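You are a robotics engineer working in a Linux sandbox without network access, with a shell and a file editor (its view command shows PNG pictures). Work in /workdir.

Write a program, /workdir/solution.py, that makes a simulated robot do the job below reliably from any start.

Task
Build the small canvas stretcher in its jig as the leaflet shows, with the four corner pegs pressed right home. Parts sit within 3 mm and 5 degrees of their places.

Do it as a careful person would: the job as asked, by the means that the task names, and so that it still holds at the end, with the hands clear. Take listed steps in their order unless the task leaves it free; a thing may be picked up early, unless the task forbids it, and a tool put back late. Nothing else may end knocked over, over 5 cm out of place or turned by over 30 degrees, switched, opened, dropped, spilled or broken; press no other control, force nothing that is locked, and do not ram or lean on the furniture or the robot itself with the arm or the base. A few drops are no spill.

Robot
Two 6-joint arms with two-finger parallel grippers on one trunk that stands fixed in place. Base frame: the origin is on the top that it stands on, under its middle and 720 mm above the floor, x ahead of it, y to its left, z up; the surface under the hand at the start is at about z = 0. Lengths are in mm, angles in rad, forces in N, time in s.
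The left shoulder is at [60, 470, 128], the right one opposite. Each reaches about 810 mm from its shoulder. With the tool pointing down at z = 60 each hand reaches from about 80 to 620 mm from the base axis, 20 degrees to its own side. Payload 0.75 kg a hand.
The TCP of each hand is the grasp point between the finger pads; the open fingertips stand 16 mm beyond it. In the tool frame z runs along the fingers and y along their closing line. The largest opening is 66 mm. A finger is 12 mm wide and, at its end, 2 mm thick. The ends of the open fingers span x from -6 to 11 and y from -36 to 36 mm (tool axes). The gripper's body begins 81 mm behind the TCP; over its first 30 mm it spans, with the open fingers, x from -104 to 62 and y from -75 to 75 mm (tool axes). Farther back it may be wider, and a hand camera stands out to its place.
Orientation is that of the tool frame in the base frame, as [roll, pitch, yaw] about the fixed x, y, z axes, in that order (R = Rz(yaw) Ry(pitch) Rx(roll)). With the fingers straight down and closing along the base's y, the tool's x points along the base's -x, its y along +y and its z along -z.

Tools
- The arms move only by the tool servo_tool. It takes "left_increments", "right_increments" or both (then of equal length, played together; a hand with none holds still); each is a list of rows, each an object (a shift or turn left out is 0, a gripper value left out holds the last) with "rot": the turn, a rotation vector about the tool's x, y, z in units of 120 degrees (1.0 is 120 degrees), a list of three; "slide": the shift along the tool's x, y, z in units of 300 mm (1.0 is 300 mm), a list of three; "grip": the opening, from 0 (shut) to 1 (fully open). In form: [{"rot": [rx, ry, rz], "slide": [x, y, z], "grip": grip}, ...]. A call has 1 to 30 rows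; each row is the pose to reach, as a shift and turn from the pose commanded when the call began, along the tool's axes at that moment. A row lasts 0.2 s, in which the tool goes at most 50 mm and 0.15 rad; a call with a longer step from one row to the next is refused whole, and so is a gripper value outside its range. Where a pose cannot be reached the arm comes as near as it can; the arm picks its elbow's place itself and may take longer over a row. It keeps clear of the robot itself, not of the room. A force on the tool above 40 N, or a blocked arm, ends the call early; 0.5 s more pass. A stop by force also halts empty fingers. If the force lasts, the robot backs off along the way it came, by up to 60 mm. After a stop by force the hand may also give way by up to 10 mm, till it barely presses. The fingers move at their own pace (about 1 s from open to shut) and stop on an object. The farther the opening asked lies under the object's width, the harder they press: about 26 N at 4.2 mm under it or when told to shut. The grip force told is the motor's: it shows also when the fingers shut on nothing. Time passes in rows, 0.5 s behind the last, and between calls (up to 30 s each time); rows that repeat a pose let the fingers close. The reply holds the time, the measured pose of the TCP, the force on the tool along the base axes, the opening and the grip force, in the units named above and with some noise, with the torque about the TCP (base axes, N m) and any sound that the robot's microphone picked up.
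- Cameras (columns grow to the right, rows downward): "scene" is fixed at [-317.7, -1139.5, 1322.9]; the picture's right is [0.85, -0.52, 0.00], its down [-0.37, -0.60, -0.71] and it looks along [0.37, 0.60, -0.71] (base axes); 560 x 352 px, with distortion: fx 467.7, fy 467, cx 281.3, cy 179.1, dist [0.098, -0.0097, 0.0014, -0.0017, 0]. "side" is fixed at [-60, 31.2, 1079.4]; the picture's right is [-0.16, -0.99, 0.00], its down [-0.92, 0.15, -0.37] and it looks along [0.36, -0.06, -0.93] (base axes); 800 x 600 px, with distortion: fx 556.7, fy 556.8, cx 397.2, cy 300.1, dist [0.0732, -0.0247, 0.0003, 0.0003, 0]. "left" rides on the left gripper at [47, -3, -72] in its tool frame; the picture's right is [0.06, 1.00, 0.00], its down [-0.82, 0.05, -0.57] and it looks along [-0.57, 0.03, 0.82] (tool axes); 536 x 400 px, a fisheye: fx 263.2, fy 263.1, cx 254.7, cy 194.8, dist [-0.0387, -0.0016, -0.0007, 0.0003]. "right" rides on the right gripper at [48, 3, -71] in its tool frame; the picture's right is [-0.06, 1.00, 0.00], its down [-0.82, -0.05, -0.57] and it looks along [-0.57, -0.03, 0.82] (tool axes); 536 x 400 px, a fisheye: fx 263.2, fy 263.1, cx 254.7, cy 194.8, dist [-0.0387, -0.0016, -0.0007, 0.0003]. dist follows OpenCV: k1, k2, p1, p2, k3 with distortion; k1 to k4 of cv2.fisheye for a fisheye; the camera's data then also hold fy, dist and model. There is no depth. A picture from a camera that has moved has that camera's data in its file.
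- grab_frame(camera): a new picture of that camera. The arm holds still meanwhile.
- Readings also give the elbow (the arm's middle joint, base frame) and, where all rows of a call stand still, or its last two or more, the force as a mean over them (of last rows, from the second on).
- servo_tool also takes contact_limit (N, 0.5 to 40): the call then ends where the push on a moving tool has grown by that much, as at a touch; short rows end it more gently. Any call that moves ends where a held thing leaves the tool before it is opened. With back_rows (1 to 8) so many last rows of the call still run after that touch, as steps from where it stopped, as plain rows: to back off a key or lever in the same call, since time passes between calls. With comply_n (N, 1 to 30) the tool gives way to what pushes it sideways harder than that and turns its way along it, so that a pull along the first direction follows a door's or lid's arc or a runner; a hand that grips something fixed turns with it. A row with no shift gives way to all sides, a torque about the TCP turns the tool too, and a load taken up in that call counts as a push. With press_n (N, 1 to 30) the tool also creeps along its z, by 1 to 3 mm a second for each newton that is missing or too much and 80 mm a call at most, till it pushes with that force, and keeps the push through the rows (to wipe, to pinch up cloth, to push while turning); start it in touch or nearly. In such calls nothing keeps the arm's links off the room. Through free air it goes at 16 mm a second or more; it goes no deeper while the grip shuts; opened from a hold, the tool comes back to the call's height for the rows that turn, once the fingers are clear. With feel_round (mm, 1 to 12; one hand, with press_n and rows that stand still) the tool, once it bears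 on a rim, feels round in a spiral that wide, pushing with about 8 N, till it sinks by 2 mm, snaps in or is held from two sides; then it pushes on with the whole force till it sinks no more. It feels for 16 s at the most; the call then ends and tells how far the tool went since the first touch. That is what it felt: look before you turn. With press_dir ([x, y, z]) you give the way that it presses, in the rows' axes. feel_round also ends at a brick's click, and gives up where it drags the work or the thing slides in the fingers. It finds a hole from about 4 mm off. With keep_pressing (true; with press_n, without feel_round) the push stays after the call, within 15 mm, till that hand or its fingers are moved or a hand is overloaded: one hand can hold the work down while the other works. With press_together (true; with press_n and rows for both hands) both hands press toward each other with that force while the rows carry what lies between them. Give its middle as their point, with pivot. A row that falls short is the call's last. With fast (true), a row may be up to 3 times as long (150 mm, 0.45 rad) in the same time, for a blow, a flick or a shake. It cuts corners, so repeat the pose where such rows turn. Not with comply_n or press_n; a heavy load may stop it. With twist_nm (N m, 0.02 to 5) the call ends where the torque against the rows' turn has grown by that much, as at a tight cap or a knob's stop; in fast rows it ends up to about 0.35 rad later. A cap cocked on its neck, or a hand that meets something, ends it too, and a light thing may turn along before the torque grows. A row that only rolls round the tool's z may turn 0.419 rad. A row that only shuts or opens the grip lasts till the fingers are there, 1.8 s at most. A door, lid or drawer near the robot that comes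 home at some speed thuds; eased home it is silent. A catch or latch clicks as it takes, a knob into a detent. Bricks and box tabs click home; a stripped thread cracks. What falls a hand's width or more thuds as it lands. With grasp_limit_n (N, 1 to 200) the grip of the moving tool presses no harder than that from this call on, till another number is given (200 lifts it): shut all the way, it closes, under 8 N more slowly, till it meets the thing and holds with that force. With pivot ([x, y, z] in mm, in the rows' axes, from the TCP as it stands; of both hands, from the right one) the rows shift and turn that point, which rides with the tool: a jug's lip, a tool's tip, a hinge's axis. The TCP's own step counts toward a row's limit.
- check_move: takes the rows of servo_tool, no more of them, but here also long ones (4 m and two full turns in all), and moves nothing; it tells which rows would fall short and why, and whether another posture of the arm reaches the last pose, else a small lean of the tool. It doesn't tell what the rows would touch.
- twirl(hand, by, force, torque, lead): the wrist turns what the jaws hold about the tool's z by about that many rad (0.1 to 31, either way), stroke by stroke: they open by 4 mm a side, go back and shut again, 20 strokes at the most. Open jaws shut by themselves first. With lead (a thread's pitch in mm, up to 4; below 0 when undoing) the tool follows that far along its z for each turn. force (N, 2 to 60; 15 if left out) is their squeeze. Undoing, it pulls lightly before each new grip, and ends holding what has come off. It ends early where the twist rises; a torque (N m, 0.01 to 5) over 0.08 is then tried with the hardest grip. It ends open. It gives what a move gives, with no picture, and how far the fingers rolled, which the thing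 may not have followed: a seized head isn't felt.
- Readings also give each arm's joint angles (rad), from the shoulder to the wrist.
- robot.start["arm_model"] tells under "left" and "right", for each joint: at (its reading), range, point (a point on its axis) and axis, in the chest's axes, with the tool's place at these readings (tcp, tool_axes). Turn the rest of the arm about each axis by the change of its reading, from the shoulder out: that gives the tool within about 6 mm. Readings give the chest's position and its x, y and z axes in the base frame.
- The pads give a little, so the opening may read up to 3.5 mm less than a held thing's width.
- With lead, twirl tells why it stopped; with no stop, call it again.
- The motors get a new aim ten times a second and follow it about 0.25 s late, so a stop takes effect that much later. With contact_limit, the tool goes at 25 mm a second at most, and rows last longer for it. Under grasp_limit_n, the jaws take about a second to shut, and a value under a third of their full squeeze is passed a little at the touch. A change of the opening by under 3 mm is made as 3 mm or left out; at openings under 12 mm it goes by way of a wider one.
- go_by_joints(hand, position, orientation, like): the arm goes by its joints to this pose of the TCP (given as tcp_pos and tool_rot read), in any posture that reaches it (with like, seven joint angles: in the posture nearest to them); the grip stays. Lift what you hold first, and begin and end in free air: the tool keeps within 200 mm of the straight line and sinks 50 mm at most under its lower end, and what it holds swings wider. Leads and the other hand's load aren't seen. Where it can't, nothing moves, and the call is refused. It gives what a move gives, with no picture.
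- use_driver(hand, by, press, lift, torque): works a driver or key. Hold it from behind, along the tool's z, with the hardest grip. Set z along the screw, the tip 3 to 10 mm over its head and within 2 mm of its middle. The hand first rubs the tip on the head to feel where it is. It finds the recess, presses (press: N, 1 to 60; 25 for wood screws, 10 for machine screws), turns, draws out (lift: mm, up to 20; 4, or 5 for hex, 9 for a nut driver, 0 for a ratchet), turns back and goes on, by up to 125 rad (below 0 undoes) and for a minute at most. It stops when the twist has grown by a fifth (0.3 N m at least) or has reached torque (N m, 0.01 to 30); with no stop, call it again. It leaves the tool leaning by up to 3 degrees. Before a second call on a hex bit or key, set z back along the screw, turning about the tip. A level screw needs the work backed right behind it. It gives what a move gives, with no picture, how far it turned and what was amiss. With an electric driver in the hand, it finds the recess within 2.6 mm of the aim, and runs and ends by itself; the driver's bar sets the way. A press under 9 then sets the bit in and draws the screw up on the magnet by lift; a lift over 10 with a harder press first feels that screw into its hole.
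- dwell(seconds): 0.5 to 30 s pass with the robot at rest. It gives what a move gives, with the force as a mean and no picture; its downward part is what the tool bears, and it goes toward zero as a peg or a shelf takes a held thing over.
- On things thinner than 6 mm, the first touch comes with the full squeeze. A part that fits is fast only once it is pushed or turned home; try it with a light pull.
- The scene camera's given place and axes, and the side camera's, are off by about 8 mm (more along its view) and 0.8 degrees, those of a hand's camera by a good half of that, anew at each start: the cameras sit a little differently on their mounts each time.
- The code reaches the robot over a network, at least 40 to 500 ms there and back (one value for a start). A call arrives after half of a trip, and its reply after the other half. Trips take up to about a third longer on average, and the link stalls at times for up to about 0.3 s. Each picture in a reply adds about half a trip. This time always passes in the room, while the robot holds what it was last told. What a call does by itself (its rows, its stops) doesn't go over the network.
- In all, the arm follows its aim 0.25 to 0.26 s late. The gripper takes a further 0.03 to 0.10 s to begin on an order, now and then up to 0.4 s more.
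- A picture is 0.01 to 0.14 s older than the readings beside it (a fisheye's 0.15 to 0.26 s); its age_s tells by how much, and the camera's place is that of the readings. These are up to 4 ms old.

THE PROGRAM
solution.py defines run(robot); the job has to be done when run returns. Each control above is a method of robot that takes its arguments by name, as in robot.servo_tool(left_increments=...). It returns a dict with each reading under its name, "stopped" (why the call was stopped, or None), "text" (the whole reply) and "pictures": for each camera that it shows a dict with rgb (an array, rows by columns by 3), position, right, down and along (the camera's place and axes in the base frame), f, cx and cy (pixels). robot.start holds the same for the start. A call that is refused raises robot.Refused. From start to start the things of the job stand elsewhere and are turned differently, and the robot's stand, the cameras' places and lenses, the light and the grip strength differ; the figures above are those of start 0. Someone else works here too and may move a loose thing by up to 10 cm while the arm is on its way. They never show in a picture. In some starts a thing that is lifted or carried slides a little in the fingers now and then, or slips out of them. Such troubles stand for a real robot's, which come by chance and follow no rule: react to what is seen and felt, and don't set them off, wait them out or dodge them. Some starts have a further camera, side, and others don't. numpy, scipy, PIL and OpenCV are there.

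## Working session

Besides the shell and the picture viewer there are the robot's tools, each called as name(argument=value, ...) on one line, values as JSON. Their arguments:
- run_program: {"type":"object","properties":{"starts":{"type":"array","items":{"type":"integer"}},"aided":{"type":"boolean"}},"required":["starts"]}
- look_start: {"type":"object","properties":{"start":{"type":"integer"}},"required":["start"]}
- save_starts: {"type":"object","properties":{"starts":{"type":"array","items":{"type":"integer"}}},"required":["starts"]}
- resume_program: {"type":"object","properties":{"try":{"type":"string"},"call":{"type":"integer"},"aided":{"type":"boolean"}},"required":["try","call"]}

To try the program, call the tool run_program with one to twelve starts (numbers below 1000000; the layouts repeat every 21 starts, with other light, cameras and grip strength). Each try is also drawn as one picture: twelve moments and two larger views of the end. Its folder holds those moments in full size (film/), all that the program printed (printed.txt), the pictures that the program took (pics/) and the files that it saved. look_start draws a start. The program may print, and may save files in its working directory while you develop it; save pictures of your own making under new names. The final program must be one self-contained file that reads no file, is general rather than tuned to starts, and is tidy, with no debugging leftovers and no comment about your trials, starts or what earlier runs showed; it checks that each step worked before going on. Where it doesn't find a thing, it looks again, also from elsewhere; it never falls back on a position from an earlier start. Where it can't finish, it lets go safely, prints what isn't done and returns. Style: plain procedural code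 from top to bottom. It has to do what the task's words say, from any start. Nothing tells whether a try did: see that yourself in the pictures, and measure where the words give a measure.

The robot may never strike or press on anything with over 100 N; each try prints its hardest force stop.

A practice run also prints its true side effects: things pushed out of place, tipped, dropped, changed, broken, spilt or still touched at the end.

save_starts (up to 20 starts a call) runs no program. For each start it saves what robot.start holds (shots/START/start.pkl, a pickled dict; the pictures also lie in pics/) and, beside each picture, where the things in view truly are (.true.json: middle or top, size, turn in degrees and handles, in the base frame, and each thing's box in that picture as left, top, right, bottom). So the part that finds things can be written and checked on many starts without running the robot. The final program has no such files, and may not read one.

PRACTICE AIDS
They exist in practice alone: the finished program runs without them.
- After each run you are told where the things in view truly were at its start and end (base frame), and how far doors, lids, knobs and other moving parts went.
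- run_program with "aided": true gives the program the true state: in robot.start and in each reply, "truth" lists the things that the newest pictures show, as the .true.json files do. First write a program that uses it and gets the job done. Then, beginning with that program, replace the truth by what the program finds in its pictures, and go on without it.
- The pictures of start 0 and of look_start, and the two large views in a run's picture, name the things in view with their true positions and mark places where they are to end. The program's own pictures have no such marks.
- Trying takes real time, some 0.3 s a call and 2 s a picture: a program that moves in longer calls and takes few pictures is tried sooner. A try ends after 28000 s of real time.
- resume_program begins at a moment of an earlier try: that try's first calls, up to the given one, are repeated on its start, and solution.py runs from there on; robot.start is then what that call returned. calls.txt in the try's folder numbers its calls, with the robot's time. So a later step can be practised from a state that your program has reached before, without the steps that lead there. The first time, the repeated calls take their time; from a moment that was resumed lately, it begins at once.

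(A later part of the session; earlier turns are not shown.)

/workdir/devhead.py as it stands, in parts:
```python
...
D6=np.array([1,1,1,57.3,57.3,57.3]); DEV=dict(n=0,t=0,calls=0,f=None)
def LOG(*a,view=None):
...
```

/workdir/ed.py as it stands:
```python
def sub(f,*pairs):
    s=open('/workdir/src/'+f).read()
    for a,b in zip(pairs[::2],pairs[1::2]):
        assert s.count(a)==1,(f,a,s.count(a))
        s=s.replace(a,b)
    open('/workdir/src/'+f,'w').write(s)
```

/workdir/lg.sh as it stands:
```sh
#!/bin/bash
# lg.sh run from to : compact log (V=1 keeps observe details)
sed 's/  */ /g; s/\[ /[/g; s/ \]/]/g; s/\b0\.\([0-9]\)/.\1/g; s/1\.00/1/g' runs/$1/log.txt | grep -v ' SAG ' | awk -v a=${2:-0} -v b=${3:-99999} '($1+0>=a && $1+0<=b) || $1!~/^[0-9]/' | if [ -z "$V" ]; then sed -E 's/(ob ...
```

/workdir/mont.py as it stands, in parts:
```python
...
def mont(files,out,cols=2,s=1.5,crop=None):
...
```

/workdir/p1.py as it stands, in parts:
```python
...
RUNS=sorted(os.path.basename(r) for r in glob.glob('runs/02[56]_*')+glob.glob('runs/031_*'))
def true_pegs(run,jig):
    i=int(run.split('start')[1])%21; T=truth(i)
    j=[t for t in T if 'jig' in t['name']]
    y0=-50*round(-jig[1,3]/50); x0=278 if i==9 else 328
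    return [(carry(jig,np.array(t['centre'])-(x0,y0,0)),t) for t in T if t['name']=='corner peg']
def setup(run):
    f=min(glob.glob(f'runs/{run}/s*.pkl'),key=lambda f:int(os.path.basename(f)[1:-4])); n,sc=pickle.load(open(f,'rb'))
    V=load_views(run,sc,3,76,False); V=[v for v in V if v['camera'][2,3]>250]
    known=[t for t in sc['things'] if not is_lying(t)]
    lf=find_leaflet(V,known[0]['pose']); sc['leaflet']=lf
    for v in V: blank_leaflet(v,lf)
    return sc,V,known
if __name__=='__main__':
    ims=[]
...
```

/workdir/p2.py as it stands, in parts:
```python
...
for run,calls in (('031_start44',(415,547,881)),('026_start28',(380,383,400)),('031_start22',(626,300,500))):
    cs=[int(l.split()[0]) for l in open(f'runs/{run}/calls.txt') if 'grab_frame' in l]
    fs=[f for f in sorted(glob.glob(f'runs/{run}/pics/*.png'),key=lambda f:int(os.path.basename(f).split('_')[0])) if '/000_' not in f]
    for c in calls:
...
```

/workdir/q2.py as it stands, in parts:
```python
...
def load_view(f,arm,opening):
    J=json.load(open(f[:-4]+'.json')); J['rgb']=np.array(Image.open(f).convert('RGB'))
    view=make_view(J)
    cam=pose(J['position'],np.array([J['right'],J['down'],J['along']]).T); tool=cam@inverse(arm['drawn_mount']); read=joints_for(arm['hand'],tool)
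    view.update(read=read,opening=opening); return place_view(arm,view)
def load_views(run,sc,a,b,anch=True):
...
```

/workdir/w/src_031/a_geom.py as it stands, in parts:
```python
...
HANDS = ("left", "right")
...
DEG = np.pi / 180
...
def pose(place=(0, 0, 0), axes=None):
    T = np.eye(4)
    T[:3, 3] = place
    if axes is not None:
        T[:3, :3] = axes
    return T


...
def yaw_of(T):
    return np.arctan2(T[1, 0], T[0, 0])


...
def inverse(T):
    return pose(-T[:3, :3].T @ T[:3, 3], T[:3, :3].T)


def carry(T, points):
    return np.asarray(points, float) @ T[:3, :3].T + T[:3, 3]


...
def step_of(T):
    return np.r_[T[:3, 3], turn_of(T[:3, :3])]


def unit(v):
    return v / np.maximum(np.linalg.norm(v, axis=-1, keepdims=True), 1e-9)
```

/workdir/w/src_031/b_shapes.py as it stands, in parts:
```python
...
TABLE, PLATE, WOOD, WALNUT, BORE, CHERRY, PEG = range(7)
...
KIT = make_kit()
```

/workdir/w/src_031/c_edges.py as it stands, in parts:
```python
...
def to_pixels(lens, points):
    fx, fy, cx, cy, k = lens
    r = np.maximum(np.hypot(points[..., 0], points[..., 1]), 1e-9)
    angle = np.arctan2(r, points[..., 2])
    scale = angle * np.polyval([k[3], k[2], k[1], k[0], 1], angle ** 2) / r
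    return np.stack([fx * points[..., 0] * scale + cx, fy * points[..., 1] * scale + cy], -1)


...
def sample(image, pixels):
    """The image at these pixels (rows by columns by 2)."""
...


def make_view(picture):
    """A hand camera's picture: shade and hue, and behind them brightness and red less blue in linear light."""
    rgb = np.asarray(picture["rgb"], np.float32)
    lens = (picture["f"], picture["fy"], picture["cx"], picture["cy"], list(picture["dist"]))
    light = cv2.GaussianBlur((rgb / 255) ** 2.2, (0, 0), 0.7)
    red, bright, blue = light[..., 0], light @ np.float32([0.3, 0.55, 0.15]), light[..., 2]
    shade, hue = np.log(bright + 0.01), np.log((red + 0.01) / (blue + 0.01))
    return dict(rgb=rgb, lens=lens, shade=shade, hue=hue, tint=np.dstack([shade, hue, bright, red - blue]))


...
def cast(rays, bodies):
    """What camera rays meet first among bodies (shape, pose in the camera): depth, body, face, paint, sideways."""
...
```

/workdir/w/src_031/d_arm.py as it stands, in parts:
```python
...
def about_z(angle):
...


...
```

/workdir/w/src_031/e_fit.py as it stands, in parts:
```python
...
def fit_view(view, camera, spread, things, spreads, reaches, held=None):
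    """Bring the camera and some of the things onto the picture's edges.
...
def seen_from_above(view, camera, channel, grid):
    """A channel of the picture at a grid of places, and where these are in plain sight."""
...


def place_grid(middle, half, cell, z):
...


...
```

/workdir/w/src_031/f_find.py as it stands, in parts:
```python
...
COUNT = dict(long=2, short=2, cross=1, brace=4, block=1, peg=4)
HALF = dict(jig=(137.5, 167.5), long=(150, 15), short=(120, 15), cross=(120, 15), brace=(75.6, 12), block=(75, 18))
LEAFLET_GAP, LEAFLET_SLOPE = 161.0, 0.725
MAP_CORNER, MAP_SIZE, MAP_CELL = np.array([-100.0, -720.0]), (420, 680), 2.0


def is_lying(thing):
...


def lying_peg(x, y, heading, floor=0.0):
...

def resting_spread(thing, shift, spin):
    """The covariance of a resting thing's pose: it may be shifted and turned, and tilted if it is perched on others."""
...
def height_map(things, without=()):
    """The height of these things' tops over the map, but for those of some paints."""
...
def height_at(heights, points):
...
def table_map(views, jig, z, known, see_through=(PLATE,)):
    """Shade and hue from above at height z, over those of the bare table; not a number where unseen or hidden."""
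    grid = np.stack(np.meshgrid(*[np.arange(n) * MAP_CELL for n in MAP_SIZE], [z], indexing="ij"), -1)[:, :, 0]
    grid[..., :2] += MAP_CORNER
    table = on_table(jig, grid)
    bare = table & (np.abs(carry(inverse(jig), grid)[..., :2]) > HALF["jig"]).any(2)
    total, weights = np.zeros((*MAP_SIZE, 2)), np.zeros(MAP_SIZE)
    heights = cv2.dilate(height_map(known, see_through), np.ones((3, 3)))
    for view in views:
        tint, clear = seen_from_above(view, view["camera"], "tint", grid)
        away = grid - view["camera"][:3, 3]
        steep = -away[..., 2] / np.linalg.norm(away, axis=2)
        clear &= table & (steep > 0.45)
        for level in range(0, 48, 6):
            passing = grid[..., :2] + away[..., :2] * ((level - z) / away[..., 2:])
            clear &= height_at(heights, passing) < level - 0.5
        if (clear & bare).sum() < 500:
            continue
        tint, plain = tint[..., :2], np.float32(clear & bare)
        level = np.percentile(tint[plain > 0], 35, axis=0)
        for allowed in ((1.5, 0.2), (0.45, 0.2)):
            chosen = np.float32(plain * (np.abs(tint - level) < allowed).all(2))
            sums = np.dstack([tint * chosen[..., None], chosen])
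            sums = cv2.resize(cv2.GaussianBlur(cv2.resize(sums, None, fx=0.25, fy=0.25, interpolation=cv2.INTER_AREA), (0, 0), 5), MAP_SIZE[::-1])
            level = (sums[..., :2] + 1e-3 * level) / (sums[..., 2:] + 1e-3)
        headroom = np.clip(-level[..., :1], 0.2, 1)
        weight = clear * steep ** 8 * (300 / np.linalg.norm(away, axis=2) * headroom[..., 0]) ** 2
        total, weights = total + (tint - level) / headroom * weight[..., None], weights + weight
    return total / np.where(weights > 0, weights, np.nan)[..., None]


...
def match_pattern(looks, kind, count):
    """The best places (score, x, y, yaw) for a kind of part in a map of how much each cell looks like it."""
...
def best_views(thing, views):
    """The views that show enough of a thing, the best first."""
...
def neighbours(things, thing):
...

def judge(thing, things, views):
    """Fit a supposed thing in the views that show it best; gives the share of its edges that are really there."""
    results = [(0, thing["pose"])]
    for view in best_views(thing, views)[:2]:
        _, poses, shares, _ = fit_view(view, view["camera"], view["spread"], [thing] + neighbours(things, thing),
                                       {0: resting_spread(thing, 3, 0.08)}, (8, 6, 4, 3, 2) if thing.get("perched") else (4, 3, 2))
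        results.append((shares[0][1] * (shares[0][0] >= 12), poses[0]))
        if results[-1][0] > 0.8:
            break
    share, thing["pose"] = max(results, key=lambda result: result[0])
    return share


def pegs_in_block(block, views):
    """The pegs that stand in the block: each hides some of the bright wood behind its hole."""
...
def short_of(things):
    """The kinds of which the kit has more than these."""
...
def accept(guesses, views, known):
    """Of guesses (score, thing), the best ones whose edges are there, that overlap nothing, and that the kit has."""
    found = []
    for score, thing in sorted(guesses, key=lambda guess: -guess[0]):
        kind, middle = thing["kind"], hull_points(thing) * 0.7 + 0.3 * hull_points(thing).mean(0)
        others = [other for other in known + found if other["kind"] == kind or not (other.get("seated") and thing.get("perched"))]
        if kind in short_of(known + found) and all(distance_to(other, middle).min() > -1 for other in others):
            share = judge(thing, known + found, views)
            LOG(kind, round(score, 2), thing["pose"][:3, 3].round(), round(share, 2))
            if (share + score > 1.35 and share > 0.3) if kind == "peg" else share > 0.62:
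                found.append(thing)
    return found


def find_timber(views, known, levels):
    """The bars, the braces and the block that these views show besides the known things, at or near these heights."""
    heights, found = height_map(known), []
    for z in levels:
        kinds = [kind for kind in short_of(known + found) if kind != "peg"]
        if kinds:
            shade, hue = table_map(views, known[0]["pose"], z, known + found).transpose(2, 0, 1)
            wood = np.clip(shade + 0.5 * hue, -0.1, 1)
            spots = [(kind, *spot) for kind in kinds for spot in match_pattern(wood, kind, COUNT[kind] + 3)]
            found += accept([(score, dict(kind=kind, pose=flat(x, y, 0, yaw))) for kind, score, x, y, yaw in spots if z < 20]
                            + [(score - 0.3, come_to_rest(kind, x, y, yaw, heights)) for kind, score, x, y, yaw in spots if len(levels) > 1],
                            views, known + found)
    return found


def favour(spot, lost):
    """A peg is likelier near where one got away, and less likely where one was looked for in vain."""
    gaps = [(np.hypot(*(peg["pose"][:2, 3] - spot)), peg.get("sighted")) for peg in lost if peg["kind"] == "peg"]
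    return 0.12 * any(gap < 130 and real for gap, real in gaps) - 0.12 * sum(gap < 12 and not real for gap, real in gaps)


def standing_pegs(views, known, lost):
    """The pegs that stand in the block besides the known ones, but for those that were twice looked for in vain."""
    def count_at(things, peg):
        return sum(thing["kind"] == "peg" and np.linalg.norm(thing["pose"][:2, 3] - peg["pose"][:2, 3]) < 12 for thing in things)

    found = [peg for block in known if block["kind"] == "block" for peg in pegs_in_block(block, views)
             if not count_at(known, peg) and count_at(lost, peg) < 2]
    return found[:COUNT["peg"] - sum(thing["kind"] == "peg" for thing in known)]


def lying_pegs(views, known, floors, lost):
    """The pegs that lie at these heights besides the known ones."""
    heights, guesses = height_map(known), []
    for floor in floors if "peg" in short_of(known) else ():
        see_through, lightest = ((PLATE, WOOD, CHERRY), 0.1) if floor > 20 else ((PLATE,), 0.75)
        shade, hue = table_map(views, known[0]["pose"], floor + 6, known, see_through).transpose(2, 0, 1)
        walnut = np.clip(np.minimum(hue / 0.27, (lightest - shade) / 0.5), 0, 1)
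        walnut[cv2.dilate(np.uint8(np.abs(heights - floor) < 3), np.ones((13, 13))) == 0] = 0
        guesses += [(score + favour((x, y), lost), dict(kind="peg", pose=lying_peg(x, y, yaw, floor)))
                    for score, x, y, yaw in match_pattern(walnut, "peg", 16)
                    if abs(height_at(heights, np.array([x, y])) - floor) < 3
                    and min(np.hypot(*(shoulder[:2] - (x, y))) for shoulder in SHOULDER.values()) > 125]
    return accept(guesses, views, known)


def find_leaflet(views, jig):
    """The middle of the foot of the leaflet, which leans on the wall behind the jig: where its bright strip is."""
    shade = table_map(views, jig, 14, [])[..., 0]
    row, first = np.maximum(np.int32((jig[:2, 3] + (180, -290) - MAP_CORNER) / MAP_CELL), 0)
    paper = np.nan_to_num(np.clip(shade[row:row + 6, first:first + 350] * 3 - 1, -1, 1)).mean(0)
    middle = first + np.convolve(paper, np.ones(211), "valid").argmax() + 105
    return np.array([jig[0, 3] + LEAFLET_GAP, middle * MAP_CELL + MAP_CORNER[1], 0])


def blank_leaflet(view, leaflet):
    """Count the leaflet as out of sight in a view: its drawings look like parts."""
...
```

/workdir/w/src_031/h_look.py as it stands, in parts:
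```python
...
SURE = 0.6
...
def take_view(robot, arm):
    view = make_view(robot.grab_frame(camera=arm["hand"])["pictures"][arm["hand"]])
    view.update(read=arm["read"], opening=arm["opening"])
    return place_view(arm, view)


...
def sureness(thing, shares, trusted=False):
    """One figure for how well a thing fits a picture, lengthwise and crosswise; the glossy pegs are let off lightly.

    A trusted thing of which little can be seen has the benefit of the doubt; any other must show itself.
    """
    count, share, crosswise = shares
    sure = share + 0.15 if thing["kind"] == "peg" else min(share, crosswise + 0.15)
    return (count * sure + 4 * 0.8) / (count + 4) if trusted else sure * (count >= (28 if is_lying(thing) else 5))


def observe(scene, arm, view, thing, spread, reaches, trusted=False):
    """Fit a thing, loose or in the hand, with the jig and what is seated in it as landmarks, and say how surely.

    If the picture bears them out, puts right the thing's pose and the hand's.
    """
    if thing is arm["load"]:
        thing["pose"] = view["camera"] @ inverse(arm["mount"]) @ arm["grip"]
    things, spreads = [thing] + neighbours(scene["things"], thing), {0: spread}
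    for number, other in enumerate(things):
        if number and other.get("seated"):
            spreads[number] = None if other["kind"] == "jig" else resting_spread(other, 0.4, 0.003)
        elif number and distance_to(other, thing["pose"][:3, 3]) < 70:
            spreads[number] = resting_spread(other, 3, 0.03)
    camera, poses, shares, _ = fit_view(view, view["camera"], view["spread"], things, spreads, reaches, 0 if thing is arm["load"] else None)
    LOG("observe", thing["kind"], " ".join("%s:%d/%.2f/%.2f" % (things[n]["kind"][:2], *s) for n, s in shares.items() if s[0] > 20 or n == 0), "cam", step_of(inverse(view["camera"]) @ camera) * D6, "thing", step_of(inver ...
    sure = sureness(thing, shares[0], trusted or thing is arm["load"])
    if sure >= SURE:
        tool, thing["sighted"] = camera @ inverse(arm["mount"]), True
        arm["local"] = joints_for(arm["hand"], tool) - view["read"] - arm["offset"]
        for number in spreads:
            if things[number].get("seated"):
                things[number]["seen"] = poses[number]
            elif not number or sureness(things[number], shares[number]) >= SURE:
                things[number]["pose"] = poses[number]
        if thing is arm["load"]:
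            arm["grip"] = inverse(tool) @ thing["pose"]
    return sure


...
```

```bash
cd /workdir; python3 - <<'E'
from ed import sub
sub('c_edges.py',
'''    """A hand camera's picture: shade and hue, and behind them brightness and red less blue in linear light."""
''','''    """A hand camera's picture as shade, hue and ruddiness, and as brightness and red less blue in linear light.

    Ruddiness tells walnut from the table and the pale wood, in warm sunlight as in cold shadow.
    """
''',
'''    return dict(rgb=rgb, lens=lens, shade=shade, hue=hue, tint=np.dstack([shade, hue, bright, red - blue]))
''','''    ruddy = np.log(light + 0.005) @ np.float32([1, -1.5, 0.5])
    return dict(rgb=rgb, lens=lens, shade=shade, hue=hue, ruddy=ruddy, colour=np.dstack([shade, hue, ruddy]),
                tint=np.dstack([shade, hue, bright, red - blue]))
''')
sub('f_find.py',
'''"""Shade and hue from above at height z''','''"""Shade, hue and ruddiness from above at height z''',
'np.zeros((*MAP_SIZE, 2)), np.zeros(MAP_SIZE)','np.zeros((*MAP_SIZE, 3)), np.zeros(MAP_SIZE)',
'seen_from_above(view, view["camera"], "tint", grid)','seen_from_above(view, view["camera"], "colour", grid)',
'''        tint, plain = tint[..., :2], np.float32(clear & bare)
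''','''        plain = np.float32(clear & bare)
''',
'((1.5, 0.2), (0.45, 0.2))','((1.5, 0.2, 0.2), (0.45, 0.2, 0.2))',
'(sums[..., :2] + 1e-3 * level) / (sums[..., 2:] + 1e-3)','(sums[..., :3] + 1e-3 * level) / (sums[..., 3:] + 1e-3)',
'(tint - level) / headroom * weight','(tint - level) / headroom ** (1, 1, 0) * weight',
'shade, hue = table_map(views, known[0]["pose"], z, known + found)','shade, hue, _ = table_map(views, known[0]["pose"], z, known + found)',
'''def judge(thing, things, views):
''','''def peg_probes(T, eye):
    """Places just inside and just outside a peg's outline as an eye sees it: six stretches of six places each."""
    axis, ray = T[:3, 2], unit(T[:3, 3] - eye)
    across, gap = unit(np.cross(axis, ray)), np.clip(np.linalg.norm(T[:3, 3] - eye) / 100, 1.8, 3)
    along, gaps = np.cross(ray, across), np.array([-gap, gap])[:, None, None]
    flanks = [np.outer(np.linspace(2, 15, 6), a * axis) + b * across * (5 + gaps) for a in (-1, 1) for b in (-1, 1)]
    ends = [np.outer(np.linspace(-2.5, 2.5, 6), across) + a * (18 * axis + along * (3.5 * abs(axis @ ray) + 1.3 * gaps)) for a in (-1, 1)]
    return T[:3, 3] + np.stack(flanks + ends, 1)


def match_peg(view, camera, peg, others, reach):
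    """Fit a resting peg to a view by its colour, within reach of its pose: (how surely, share in sight, pose)."""
    def steps_at(probes):
        pixels = to_pixels(view["lens"], carry(inverse(camera), probes)).reshape(-1, 72, 2)
        ruddy, room = (sample(view[channel], pixels).reshape(-1, 2, 6, 6) for channel in ("ruddy", "room"))
        return ruddy[:, 0] - ruddy[:, 1], (room > 1.5).all(1)

    T, eye = peg["pose"], camera[:3, 3]
    for shift, spin in ((reach, 20 * DEG), (reach / 4, 4 * DEG)):
        shifts = place_grid((0, 0), shift, shift / 5, 0).reshape(-1, 3)
        turned = [pose(T[:3, 3], about_z(yaw) @ T[:3, :3]) for yaw in np.linspace(-spin, spin, 9)]
        steps, seen = steps_at(np.array([peg_probes(T, eye) for T in turned])[:, None] + shifts[:, None, None, None])
        best = (np.where(seen, steps, 0.1).mean((1, 2)).reshape(9, -1) - 0.01 * np.linalg.norm(shifts, axis=1) / reach).argmax()
        T = pose(shifts[best % len(shifts)]) @ turned[best // len(shifts)]
    (steps,), (seen,) = steps_at(peg_probes(T, eye))
    points = carry(inverse(camera), peg_probes(T, eye)[0]).reshape(-1, 3)
    depth, _, _, paint, _ = cast(unit(points), [(KIT[other["kind"]], inverse(camera) @ other["pose"]) for other in others])
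    seen &= ((depth > np.linalg.norm(points, axis=1) - 3) & ~np.isin(paint, (WALNUT, PEG))).reshape(6, 6)
    levels = [np.clip(step[clear].mean() / 0.22, 0, 1) for step, clear in zip(steps, seen) if clear.sum() > 2] or [0]
    return (np.mean(levels) + min(levels)) / 2, seen.mean(), T


def judge(thing, things, views):
''')
E
cat > p3.py <<'E'
from p1 import *
def cands(V,known,floors):
    heights, guesses = height_map(known), []
    for floor in floors:
        see_through = (PLATE, WOOD, CHERRY) if floor > 20 else (PLATE,)
        ruddy = table_map(V, known[0]["pose"], floor + 5, known, see_through)[...,2]
        walnut = np.clip(ruddy/0.22, 0, 1)
        walnut[cv2.dilate(np.uint8(np.abs(heights - floor) < 3), np.ones((13, 13))) == 0] = 0
        guesses += [(score, dict(kind="peg", pose=lying_peg(x, y, yaw, floor)))
                    for score, x, y, yaw in match_pattern(walnut, "peg", 16)
                    if abs(height_at(heights, np.array([x, y])) - floor) < 3]
    return guesses
def show(V,known,P,floors,top=7):
    out=[]; hit=set()
    for score,peg in sorted(cands(V,known,floors),key=lambda g:-g[0]):
        d=[np.hypot(*(p[:2]-peg['pose'][:2,3])) for p in P]+[99]; real=min(d)<12
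        if real: hit.add(np.argmin(d))
        R=[match_peg(v,v['camera'],peg,neighbours(known,peg),7)[:2] for v in best_views(peg,V)[:3]]
        m=max([a*(b>.5) for a,b in R]+[0])
        if real or m>0.5: out.append('%s%d(%s)%s'%('*' if real else '',score*100,' '.join('%d%s'%(a*100,'' if b>.9 else '/%d'%(b*100)) for a,b in R),'' if real else '@%d,%d,%d'%tuple(peg['pose'][:3,3])))
    return ' '.join(out)+(' MISSED %s'%[P[k].round() for k in range(len(P)) if k not in hit] if len(hit)<len(P) else '')
if __name__=='__main__':
  for run in sys.argv[1:] or RUNS:
    sc,V,known=setup(run); P=[p for p,t in true_pegs(run,known[0]['pose']) if p[2]<10]
    print(run[4:].replace('start',''),show(V,known,P,[0]),flush=True)
E
time python3 p3.py
```

```text
1 *99(100 100 100) *98(100 100 100) *96(100 100 100) *92(100 100 100) 68(64 100/88)@246,534,5 65(85 88/50)@230,532,5
20 97(100 100 100)@526,-280,5 97(100 100 100)@518,-436,5 95(100 100 100)@564,-318,5 88(100 92 91)@406,-366,5 46(67 85/47)@238,536,5
24 *96(100 93 92) *92(100 90 94) *89(100 100 100) 34(45 100/80)@256,530,5 29(48 58/55)@256,546,5
6 *94(100 100 100) *84(100 100 95) 38(71 58/44)@238,534,5 34(54 64)@258,542,5 25(79 48)@248,542,5
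21 *94(100 90 91) *93(87 91 80) *92(79 98/86 66) *89(88 48 59) 67(56 84)@246,484,5 30(63 29)@252,504,5
23 *99(100 100 89) *96(100 100 100) *96(100 100 100) *84(100 100 99/83) 41(59 84 46)@262,532,5 36(68 55 96/69)@246,522,5
25 *98(100 100 100) *90(100 100 100) 41(77 74/61)@238,534,5 39(63 52)@258,542,5
26 *99(100 100 100) *95(100 97 100) *92(97 74 81) 56(62)@228,534,5
28 *99(100 100 100) *92(100 99 100/63) *88(100 64 62) *84(85 78 88) 68(70 100/58)@240,534,5 56(34 62)@254,542,5
29 *98(100 100 100) *92(100 0/0 0/0) *90(100 100 100) *88(100 100 100) 75(78 100/55)@244,530,5 64(80)@228,530,5
30 *99(100 100 100) *97(100 100 100) *87(80 98 87) 55(73)@192,530,5 29(67)@170,540,5
31 *98(100 100 10) *97(100 88 87) *94(100 100 98) 69(87 96/58)@244,530,5 56(33 61)@260,540,5
32 *98(100 100 100) *97(100 100 100) *97(100 100 100) 64(75 3/55 61/83)@228,532,5 62(34 11 58)@246,538,5
33 *98(100 100 100) *94(100 93 71) *93(100 100 85) *91(100 77 100/52) 35(51 82/77 58/69)@240,480,5 33(41 95/55)@222,490,5 33(54 72 65)@252,492,5
34 *95(100 94 97) *93(91 84 88) *92(100 99 97) *89(100 100 97) 58(85 28/63)@236,538,5
35 *97(100 100 88) *96(100 100 98) *94(100 100 96) *93(100 87 93) 39(61 2/66 42)@248,548,5 38(79 1/19 58/52)@230,536,5
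22 *99(100 100 100) *99(100 97 88) *97(100 79 99) *96(100 98 89) 70(78 100/58)@238,530,5
27 *92(100 100 91) *86(100 84 89) 65(80 78/80)@246,530,5 60(50 66)@260,538,5
36 *96(100 99 100) *96(99 100/83) *87(100 79/88 51) *86(100 98 93/66) 45(81 48 35/75)@254,530,5 44(53 61 6)@274,536,5
37 *98(100 100 100) *96(100 100 100) *89(100 100 100) *77(84 90 88) 35(58)@222,548,5 35(71 94/61)@242,532,5
38 *98(100 100 100) *98(100 94 97) *93(100 97 85) *87(100 98 98) 64(63 99/44)@236,538,5 54(39 89/83)@252,550,5
39 *97(100 100 100) *97(100 100 100) *97(100 100 100) *87(100 81 78) 59(63 99/80)@250,532,5 54(43 71)@268,538,5
40 *99(100 100 100) *97(100 100 100) *93(98 100 100/77) *92(100 100 100/77) 45(73 40 83/33)@248,448,5 43(51 67)@242,432,5 34(43 91 100/33)@228,440,5
41 95(99 68 92)@524,-282,5 93(100 100 100)@562,-314,5 93(94 97 100/69)@518,-434,5 84(100 79 89)@406,-366,5 64(95 100/55)@238,534,5 60(47 78)@256,540,5
42 *95(100 100 98) *95(100 100 100) *88(100 34 53) *75(71 63 74) 57(84 42)@254,492,5 54(95 76)@240,482,5
43 *98(100 100 100) *95(100 100 100) *95(100 100 100) *92(100 88 100/77) 33(41 59)@252,536,5 32(71 89/55)@234,530,5
44 *98(100 95 94) *89(100 95 92) *85(92 99 100) *79(100 99 96) 59(87 75/80)@244,526,5 54(38 59)@260,532,5
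45 *97(100 100 99) *96(100 100 100) *93(100 100 100) 60(77 88/61)@240,530,5 54(48 63)@258,536,5
real	5m2.940s
user	4m58.850s
sys	0m3.417s
```

```bash
cd /workdir; cat > p4.py <<'E'
from p3 import *
def stock(run,a,b):
    _,sc=pickle.load(open(f'runs/{run}/s{a}.pkl','rb'))
    V=load_views(run,sc,a+1,b)
    lf=sc.get('leaflet'); lf=find_leaflet(V,sc['things'][0]['pose']) if lf is None else lf
    for v in V: blank_leaflet(v,lf)
    return sc,V
if __name__=='__main__':
  for run,a,b,P in (('031_start44',547,586,[(635,-291),(510,-310)]),('031_start44',831,875,[(635,-291),(510,-310)]),('026_start28',374,419,[]),('031_start36',1086,1124,[(618,-266)]),('031_start37',395,440,[]),('031_start40',268,315,[]),('031_start43',271,318,[])):
    sc,V=stock(run,a,b)
    print(run,len(V),show(V,[t for t in sc['things']],np.array(P),[0,12,30]),flush=True)
E
time python3 p4.py;  for r in 37 40 43; do ./lg.sh 031_start$r | grep stock; done
```

```text
031_start44 10 *89(100 100 100) *75(100 100/72) 55(90 96)@238,532,5 30(24 69)@258,532,5
031_start44 12 *91(100 100 95) *80(100 96) 41(84 44)@238,536,5 36(45 52)@256,542,5 35(81 43)@250,526,5
026_start28 12 62(65 67 95/66)@236,532,5 61(42 60 60)@254,544,5 55(90 83 100)@260,0,35
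031_start36 10 *77(99 78 83) 41(46 63 67)@276,538,5 37(65 30 54)@248,538,5
031_start37 11 98(100 100 99)@512,-322,5 54(19/69 53/75 15/80)@368,-136,35 34(94 82/69)@240,530,5 33(58 35)@250,548,5 31(57)@220,548,5
031_start40 12 99(100 100 100)@306,-556,5 42(77 38 33)@248,448,5 37(57 82 59)@242,432,5 33(40 84 52)@230,440,5
031_start43 12 95(100 100 100)@388,-236,5 46(20 57/55)@210,0,35 34(56 93/77)@246,534,5
163 250 stock [('long', ([204., 209., 97.]))] -> [('long', ([202., 211., -0.]))]
442 766 stock [('peg', ([529., -243., 5.]))] -> [('peg', ([511., -322., 5.]))]
315 616 stock [('peg', ([382., -535., 5.]))] -> [('peg', ([306., -554., 5.]))]
317 545 stock [('peg', ([368., -300., 5.]))] -> [('peg', ([386., -238., 5.]))]
real	1m44.580s
user	1m44.228s
sys	0m1.234s
```

```bash
cd /workdir; python3 - <<'E'
from ed import sub
sub('f_find.py',
'''    for view in best_views(thing, views)[:2]:
        _, poses, shares, _ = fit_view(view, view["camera"], view["spread"], [thing] + neighbours(things, thing),
                                       {0: resting_spread(thing, 3, 0.08)}, (8, 6, 4, 3, 2) if thing.get("perched") else (4, 3, 2))
        results.append((shares[0][1] * (shares[0][0] >= 12), poses[0]))
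''','''    for view in best_views(thing, views)[:3]:
        if is_lying(thing):
            share, in_sight, T = match_peg(view, view["camera"], thing, neighbours(things, thing), 7)
            results.append((share * (in_sight > 0.5), T))
        else:
            _, poses, shares, _ = fit_view(view, view["camera"], view["spread"], [thing] + neighbours(things, thing),
                                           {0: resting_spread(thing, 3, 0.08)}, (8, 6, 4, 3, 2) if thing.get("perched") else (4, 3, 2))
            results.append((shares[0][1] * (shares[0][0] >= 12), poses[0]))
''',
'''            if (share + score > 1.35 and share > 0.3) if kind == "peg" else share > 0.62:
''','''            if share > 0.62:
''')
s=open('src/f_find.py').read()
a=s.index('def favour('); b=s.index('def standing_pegs(')
s=s[:a]+'''def pegs_at(things, spot):
    return sum(thing["kind"] == "peg" and np.linalg.norm(thing["pose"][:2, 3] - spot) < 12 for thing in things)


'''+s[b:]
a=s.index('    def count_at('); b=s.index('    return found[:COUNT')
s=s[:a]+'''    found = [peg for block in known if block["kind"] == "block" for peg in pegs_in_block(block, views)
             if not pegs_at(known, peg["pose"][:2, 3]) and pegs_at(lost, peg["pose"][:2, 3]) < 2]
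'''+s[b:]
a=s.index('def lying_pegs('); b=s.index('def find_leaflet(')
s=s[:a]+'''def lying_pegs(views, known, floors, lost):
    """The pegs that lie at these heights besides the known ones; spots that were tried in vain come last."""
    jig, heights, guesses = known[0]["pose"], height_map(known), []
    for floor in floors if "peg" in short_of(known) else ():
        ruddy = table_map(views, jig, floor + 5, known, (PLATE, WOOD, CHERRY) if floor > 20 else (PLATE,))[..., 2]
        ruddy[cv2.dilate(np.uint8(np.abs(heights - floor) < 3), np.ones((13, 13))) == 0] = 0
        guesses += [(score - 0.15 * pegs_at(lost, (x, y)), dict(kind="peg", pose=lying_peg(x, y, yaw, floor)))
                    for score, x, y, yaw in match_pattern(np.clip(ruddy / PEG_RUDDY, 0, 1), "peg", 10)
                    if abs(height_at(heights, np.array([x, y])) - floor) < 3 and y < jig[1, 3] + 505]  # the paint pots are beyond
    return accept(guesses, views, known)


'''+s[b:]
s=s.replace('step[clear].mean() / 0.22','step[clear].mean() / PEG_RUDDY').replace('''LEAFLET_GAP, LEAFLET_SLOPE = 161.0, 0.725
''','''LEAFLET_GAP, LEAFLET_SLOPE = 161.0, 0.725
PEG_RUDDY = 0.22  # a peg is at least this much ruddier than what it lies on
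''')
open('src/f_find.py','w').write(s)
sub('h_look.py',
'''else sure * (count >= (28 if is_lying(thing) else 5))''','''else sure * (count >= 5)''',
'''    if sure >= SURE:
        tool, thing["sighted"] = camera @ inverse(arm["mount"]), True
''','''    if is_lying(thing) and thing is not arm["load"]:
        sure, in_sight, poses[0] = match_peg(view, camera, thing, things[1:], reaches[0] * 0.7)
        LOG("match", sure, in_sight, step_of(inverse(thing["pose"]) @ poses[0]) * D6)
        if in_sight < 0.25:
            return SURE * trusted
    if sure >= SURE:
        tool = camera @ inverse(arm["mount"])
''')
E
grep -n "sighted" src/*; cat > p5.py <<'E'
from p1 import *
import re
def pic_at(run,call):
    calls=[int(l.split()[0]) for l in open(f'runs/{run}/calls.txt') if 'grab_frame' in l]
    fs=[f for f in sorted(glob.glob(f'runs/{run}/pics/*.png'),key=lambda f:int(os.path.basename(f).split('_')[0])) if '/000_' not in f]
    return fs[calls.index(call)]
def before(run,call):
    f=max((f for f in glob.glob(f'runs/{run}/s*.pkl') if int(os.path.basename(f)[1:-4])<=call),key=lambda f:int(os.path.basename(f)[1:-4])); return pickle.load(open(f,'rb'))[1]
if __name__=='__main__':
 for run in sys.argv[1:]:
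  L=open(f'runs/{run}/log.txt').read().split('\n'); out=[]
  for k,l in enumerate(L):
    m=re.match(r'(\d+) \d+ MOVE peg (\w+) \[\s*(\S+)\s+(\S+)\s+(\S+?)\s*\]',l)
    if not m or abs(float(m[5])-5)>1 and abs(float(m[5])-35)>1: continue
    o=next((x for x in L[k+1:k+8] if ' observe peg' in x),None)
    if not o: continue
    sc=before(run,int(m[1])); arm=sc['arms'][HANDS.index(m[2])]; peg=min((t for t in sc['things'] if t['kind']=='peg'),key=lambda t:np.hypot(t['pose'][0,3]-float(m[3]),t['pose'][1,3]-float(m[4])))
    v=load_view(pic_at(run,int(o.split()[0])),arm,30 if int(o.split()[0])==547 else 66); th=[peg]+neighbours(sc['things'],peg)
    sp={0:resting_spread(peg,4,.12)}; sp.update({n:None for n,t in enumerate(th) if t['kind']=='jig'})
    cam,poses,sh,_=fit_view(v,v['camera'],v['spread'],th,sp,(14,10,6,3,2))
    t0=time.time(); sure,ins,T=match_peg(v,cam,peg,th[1:],10); d=step_of(inverse(poses[0])@T)*D6
    out.append('e%.2f m%.2f/%.1f d%.1f,%.1f,%.1f'%(sh[0][1],sure,ins,d[1],d[2],d[3]))
  print(run[9:],' | '.join(out),flush=True)
E
python3 p5.py $(cd runs; ls -d 031_* 026_start3*) 2>&1 | tail -20
```

```text
30 e0.98 m1.00/1.0 d0.2,0.9,1.0 | e1.00 m1.00/1.0 d0.0,-0.2,-0.4 | e0.98 m0.95/1.0 d-0.3,-0.1,-2.0
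31 e0.98 m1.00/1.0 d-0.1,-0.4,-1.9 | e0.98 m1.00/1.0 d0.3,-1.4,1.0 | e0.79 m1.00/1.0 d-0.1,0.9,0.5
32 e0.98 m1.00/1.0 d0.2,0.5,-0.5 | e0.94 m1.00/1.0 d-0.0,-0.3,0.2 | e1.00 m1.00/1.0 d-0.1,-0.2,-1.1
33 e0.92 m1.00/1.0 d0.2,-0.1,0.6 | e1.00 m1.00/1.0 d-0.2,-0.1,0.1 | e0.92 m1.00/1.0 d0.1,-0.4,-1.5 | e0.68 m0.67/1.0 d-0.2,-0.1,-1.5
34 e0.98 m1.00/1.0 d0.1,-0.3,-0.5 | e0.80 m0.90/1.0 d0.1,0.5,1.6 | e0.97 m1.00/1.0 d-0.0,0.2,-0.3 | e1.00 m1.00/1.0 d0.3,-0.1,-0.2
35 e0.86 m1.00/1.0 d-0.3,1.5,-0.3 | e0.95 m1.00/1.0 d-0.1,0.3,0.1 | e1.00 m1.00/1.0 d-0.2,0.2,-1.2 | e1.00 m1.00/1.0 d0.7,0.3,0.2
22 e0.98 m0.97/1.0 d0.2,0.0,-1.9 | e0.95 m1.00/1.0 d-0.3,2.0,-0.2 | e1.00 m1.00/1.0 d-0.1,0.4,-0.3 | e0.75 m1.00/1.0 d0.0,-0.3,-0.3
27 e1.00 m1.00/1.0 d0.3,0.5,-1.0 | e1.00 m1.00/1.0 d0.2,1.6,0.6 | e0.56 m0.99/1.0 d-0.1,-0.3,-1.1
36 e1.00 m1.00/0.8 d0.5,1.2,0.2 | e0.83 m1.00/1.0 d-0.0,-0.0,-0.5 | e0.46 m0.94/1.0 d-1.9,-0.4,-6.4 | e0.77 m0.00/0.0 d-4.4,5.1,0.8 | e0.95 m0.00/0.0 d-3.9,-7.4,-0.2 | e0.59 m0.03/0.3 d-4.1,7.5,-1.1
37 e1.00 m1.00/1.0 d-0.1,-0.6,0.2 | e0.00 m0.04/1.0 d4.0,6.1,-24.0 | e1.00 m1.00/1.0 d-0.1,-0.2,0.1 | e1.00 m1.00/1.0 d0.0,0.2,-0.3 | e0.97 m1.00/1.0 d0.1,-0.2,0.6
38 e0.97 m1.00/1.0 d-0.1,-0.2,0.5 | e1.00 m1.00/1.0 d-0.1,-0.7,-0.1 | e1.00 m1.00/1.0 d-0.3,0.6,-1.3 | e0.97 m1.00/1.0 d-0.2,0.3,0.1 | e1.00 m1.00/1.0 d-0.1,0.4,0.1
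39 e0.95 m1.00/1.0 d-0.3,0.0,0.9 | e1.00 m1.00/1.0 d0.0,-0.0,-0.5 | e0.95 m0.95/1.0 d0.4,0.6,-0.0 | e1.00 m1.00/1.0 d-0.3,-0.1,0.4
40 e0.00 m0.02/0.8 d5.0,-7.3,-3.0 | e0.97 m1.00/1.0 d-0.2,-0.3,-0.5 | e1.00 m1.00/1.0 d-0.3,1.8,0.2 | e0.98 m1.00/1.0 d0.1,-0.2,1.9 | e0.95 m1.00/1.0 d0.1,-0.1,-0.4
41 e1.00 m1.00/0.8 d-0.1,0.3,1.1 | e0.95 m1.00/1.0 d-0.0,0.5,0.8 | e1.00 m1.00/1.0 d0.2,-0.3,-0.7 | e0.65 m1.00/1.0 d-0.5,0.3,0.4 | e1.00 m1.00/1.0 d-0.4,0.5,0.2
42 e0.98 m1.00/1.0 d-0.2,0.3,-0.6 | e1.00 m1.00/1.0 d-0.1,-0.4,-0.8 | e1.00 m0.94/1.0 d-0.1,1.5,0.9 | e1.00 m0.99/1.0 d-0.4,-0.5,-1.3
43 e0.91 m1.00/1.0 d-0.3,-1.1,0.2 | e0.80 m0.89/1.0 d0.6,-0.4,0.3 | e0.98 m1.00/1.0 d0.2,0.5,-0.3 | e0.79 m1.00/1.0 d-0.2,0.4,0.2 | e0.57 m1.00/1.0 d-0.2,0.3,0.1
44 e1.00 m1.00/1.0 d-0.2,0.4,0.7 | e0.37 m1.00/1.0 d2.4,1.4,10.4 | e0.74 m1.00/1.0 d0.2,0.5,-0.6 | e0.59 m0.36/1.0 d-0.2,1.1,1.2 | e0.45 m0.19/1.0 d-0.3,6.6,0.2 | e0.68 m0.45/0.3 d-1.1,-1.0,2.2 | e0.70 m0.24/0.3 d-1.9,-1.7,2.0 | e0.68 m0.51/0.3 d-1.5,-1.4,2.0 | e0.40 m0.05/0.4 d0.9,-3.8,-1.5 | e0.38 m0.11/0.4 d1.5,-3.3,-4.3 | e0.67 m1.00/1.0 d0.8,1.3,-0.3 | e0.67 m1.00/1.0 d-0.0,0.8,-0.2
45 e1.00 m1.00/1.0 d-0.1,1.3,0.6 | e0.98 m1.00/1.0 d0.1,0.0,-1.5 | e1.00 m1.00/1.0 d0.5,-0.2,-0.4
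```

```bash
cd /workdir; ./lg.sh 026_start33 | grep -A1 "MOVE peg" | grep -A1 " 5.\]\| 4.9.\]\| 5.0.\]" | tail -3; cat > p6.py <<'E'
from p5 import *
ims=[]
def one(run,call,op,xy):
    sc=before(run,call-1); f=pic_at(run,call); arm=sc['arms'][HANDS.index(os.path.basename(f)[:-4].split('_')[1])]
    peg=min((t for t in sc['things'] if t['kind']=='peg'),key=lambda t:np.hypot(*(t['pose'][:2,3]-xy)))
    v=load_view(f,arm,op); sure,ins,T=match_peg(v,v['camera'],peg,neighbours(sc['things'],peg),10); print(sure,ins)
    u=to_pixels(v['lens'],carry(inverse(v['camera']),T[:3,3])); P=to_pixels(v['lens'],carry(inverse(v['camera']),peg_probes(T,v['camera'][:3,3]))).reshape(-1,2)
    for im in (v['rgb'][...,::-1].astype(np.uint8),cv2.applyColorMap(np.uint8(np.clip((v['ruddy']+0.2)*255/0.8,0,255)),cv2.COLORMAP_JET)):
        c=cv2.resize(cv2.getRectSubPix(im,(100,100),tuple(map(float,u))),None,fx=4,fy=4,interpolation=cv2.INTER_CUBIC)
        for p in P: cv2.circle(c,tuple(np.int32((p-u+50)*4).tolist()),1,(255,255,255),-1)
        ims.append(c)
one('031_start44',547,19,(635,-291)); one('026_start33',int(sys.argv[1]),66,(600,-330))
cv2.imwrite('w/m.png',np.hstack(ims))
E
grep -n "^54[3-7] " runs/031_start44/calls.txt | cut -c1-200
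```

```text
--
533 1037 MOVE peg right [551.38 -322.45 5.01] [220. 196.08 18.] False 45 45 4.34
537 1045 observe peg pe:55/.69/.85 thing [-.01 .96 -.92 -.43 0. -0.] #92
543:543 1107.3 s check_move
544:544 1108.1 s check_move
545:545 1113.3 s servo_tool
546:546 1116.6 s servo_tool
547:547 1116.8 s grab_frame
```

```bash
cd /workdir; sed -i "s/int(sys.argv\[1\]),66,(600,-330)/537,66,(551,-322)/" p6.py; python3 p6.py
```

```text
1.0 0.6111111111111112
0.6777989 1.0
```

View /workdir/w/m.png

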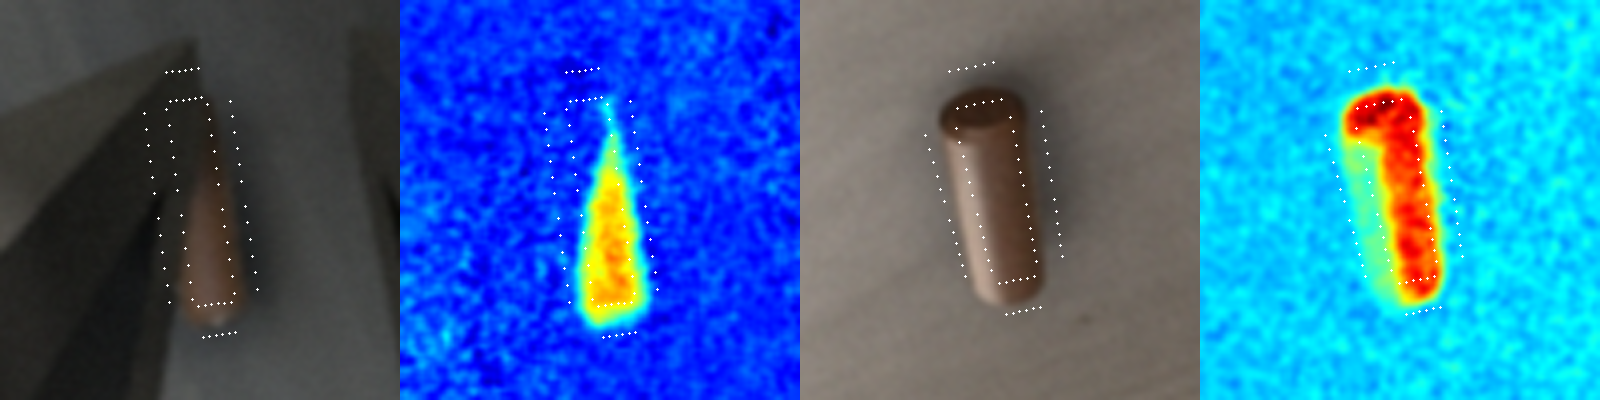

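```bash
cd /workdir; python3 - <<'E'
from ed import sub
sub('f_find.py','(np.mean(levels) + min(levels)) / 2, seen.mean(), T','(2 * np.mean(levels) + min(levels)) / 3, seen.mean(), T')
E
cat > p7.py <<'E'
from p5 import *
run='031_start36'; sc=before(run,562); print(sc['leaflet'],sc['things'][0]['pose'][:3,3],yaw_of(sc['things'][0]['pose'])/DEG)
V=load_views(run,sc,562,600)
ims=[]
for v in V[:7]:
    m=np.uint8(255*(v['rgb'][...,::-1]/255)**.6); m=cv2.resize(m,None,fx=1.5,fy=1.5)
    R=sc['room']; R=R[(R[:,0]>470)&(np.abs(R[:,1]+250)<200)&(R[:,2]<200)]; S=carry(inverse(v['camera']),R)
    for p in to_pixels(v['lens'],S[S[:,2]>10]): cv2.circle(m,tuple(np.int32(p*1.5).tolist()),1,(0,0,255),-1)
    ims.append(m)
mont([ims[k] for k in (0,1)],'w/m.png',2,1)
E
python3 p7.py
```

```text
[493.07 -12.     0.  ] [332.07  -8.66   0.  ] -1.1160086542946748
```

View /workdir/w/m.png

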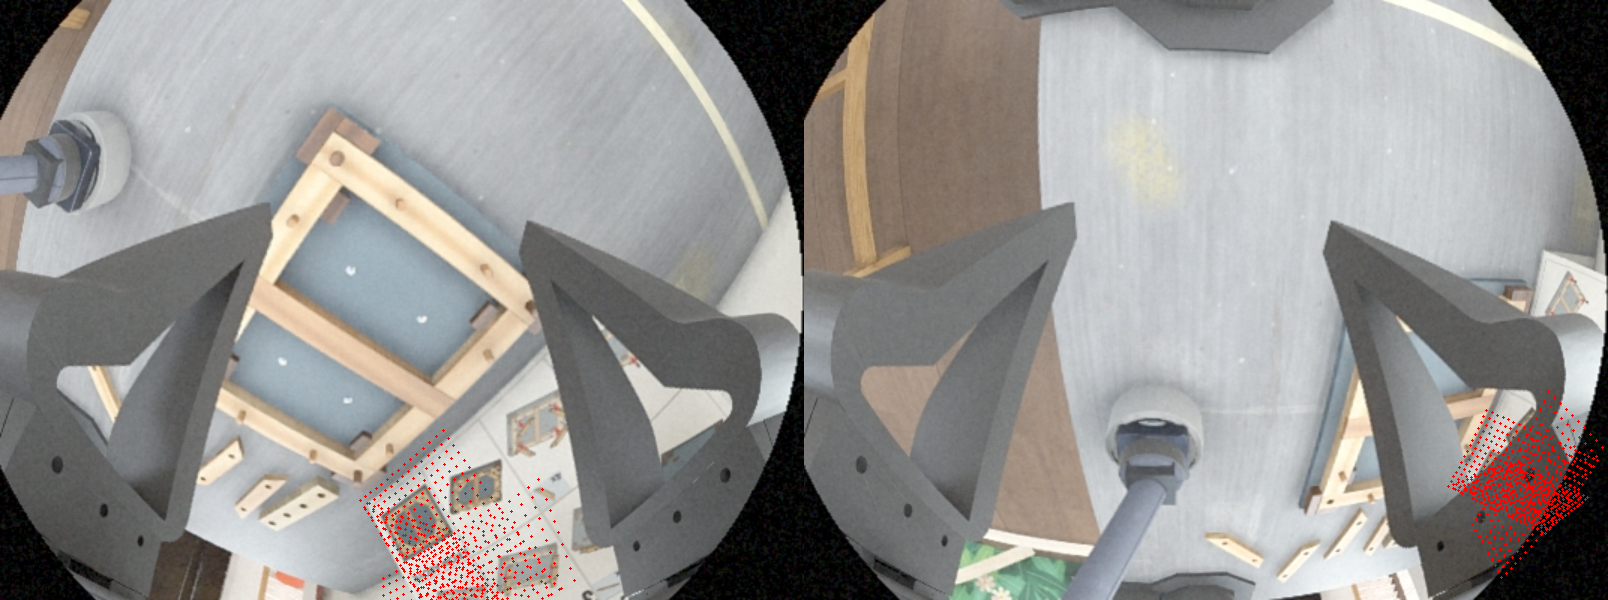

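```bash
cd /workdir; sed -i 's/for v in V\[:7\]/for v in V/; s/for k in (0,1)/for k in (8,9)/' p7.py; python3 p7.py; python3 -c "
import cv2
a=cv2.imread('w/m.png'); b=cv2.imread('/workdir/start0/pics/000_scene.png'); b=cv2.resize(b[40:220,230:470],None,fx=3.33,fy=3.33,interpolation=cv2.INTER_CUBIC)[:600]
import numpy as np
b=cv2.resize(b,(800,600)); cv2.imwrite('w/m.png',np.hstack([a[:,804:],b]))"
```

```text
[493.07 -12.     0.  ] [332.07  -8.66   0.  ] -1.1160086542946748
```

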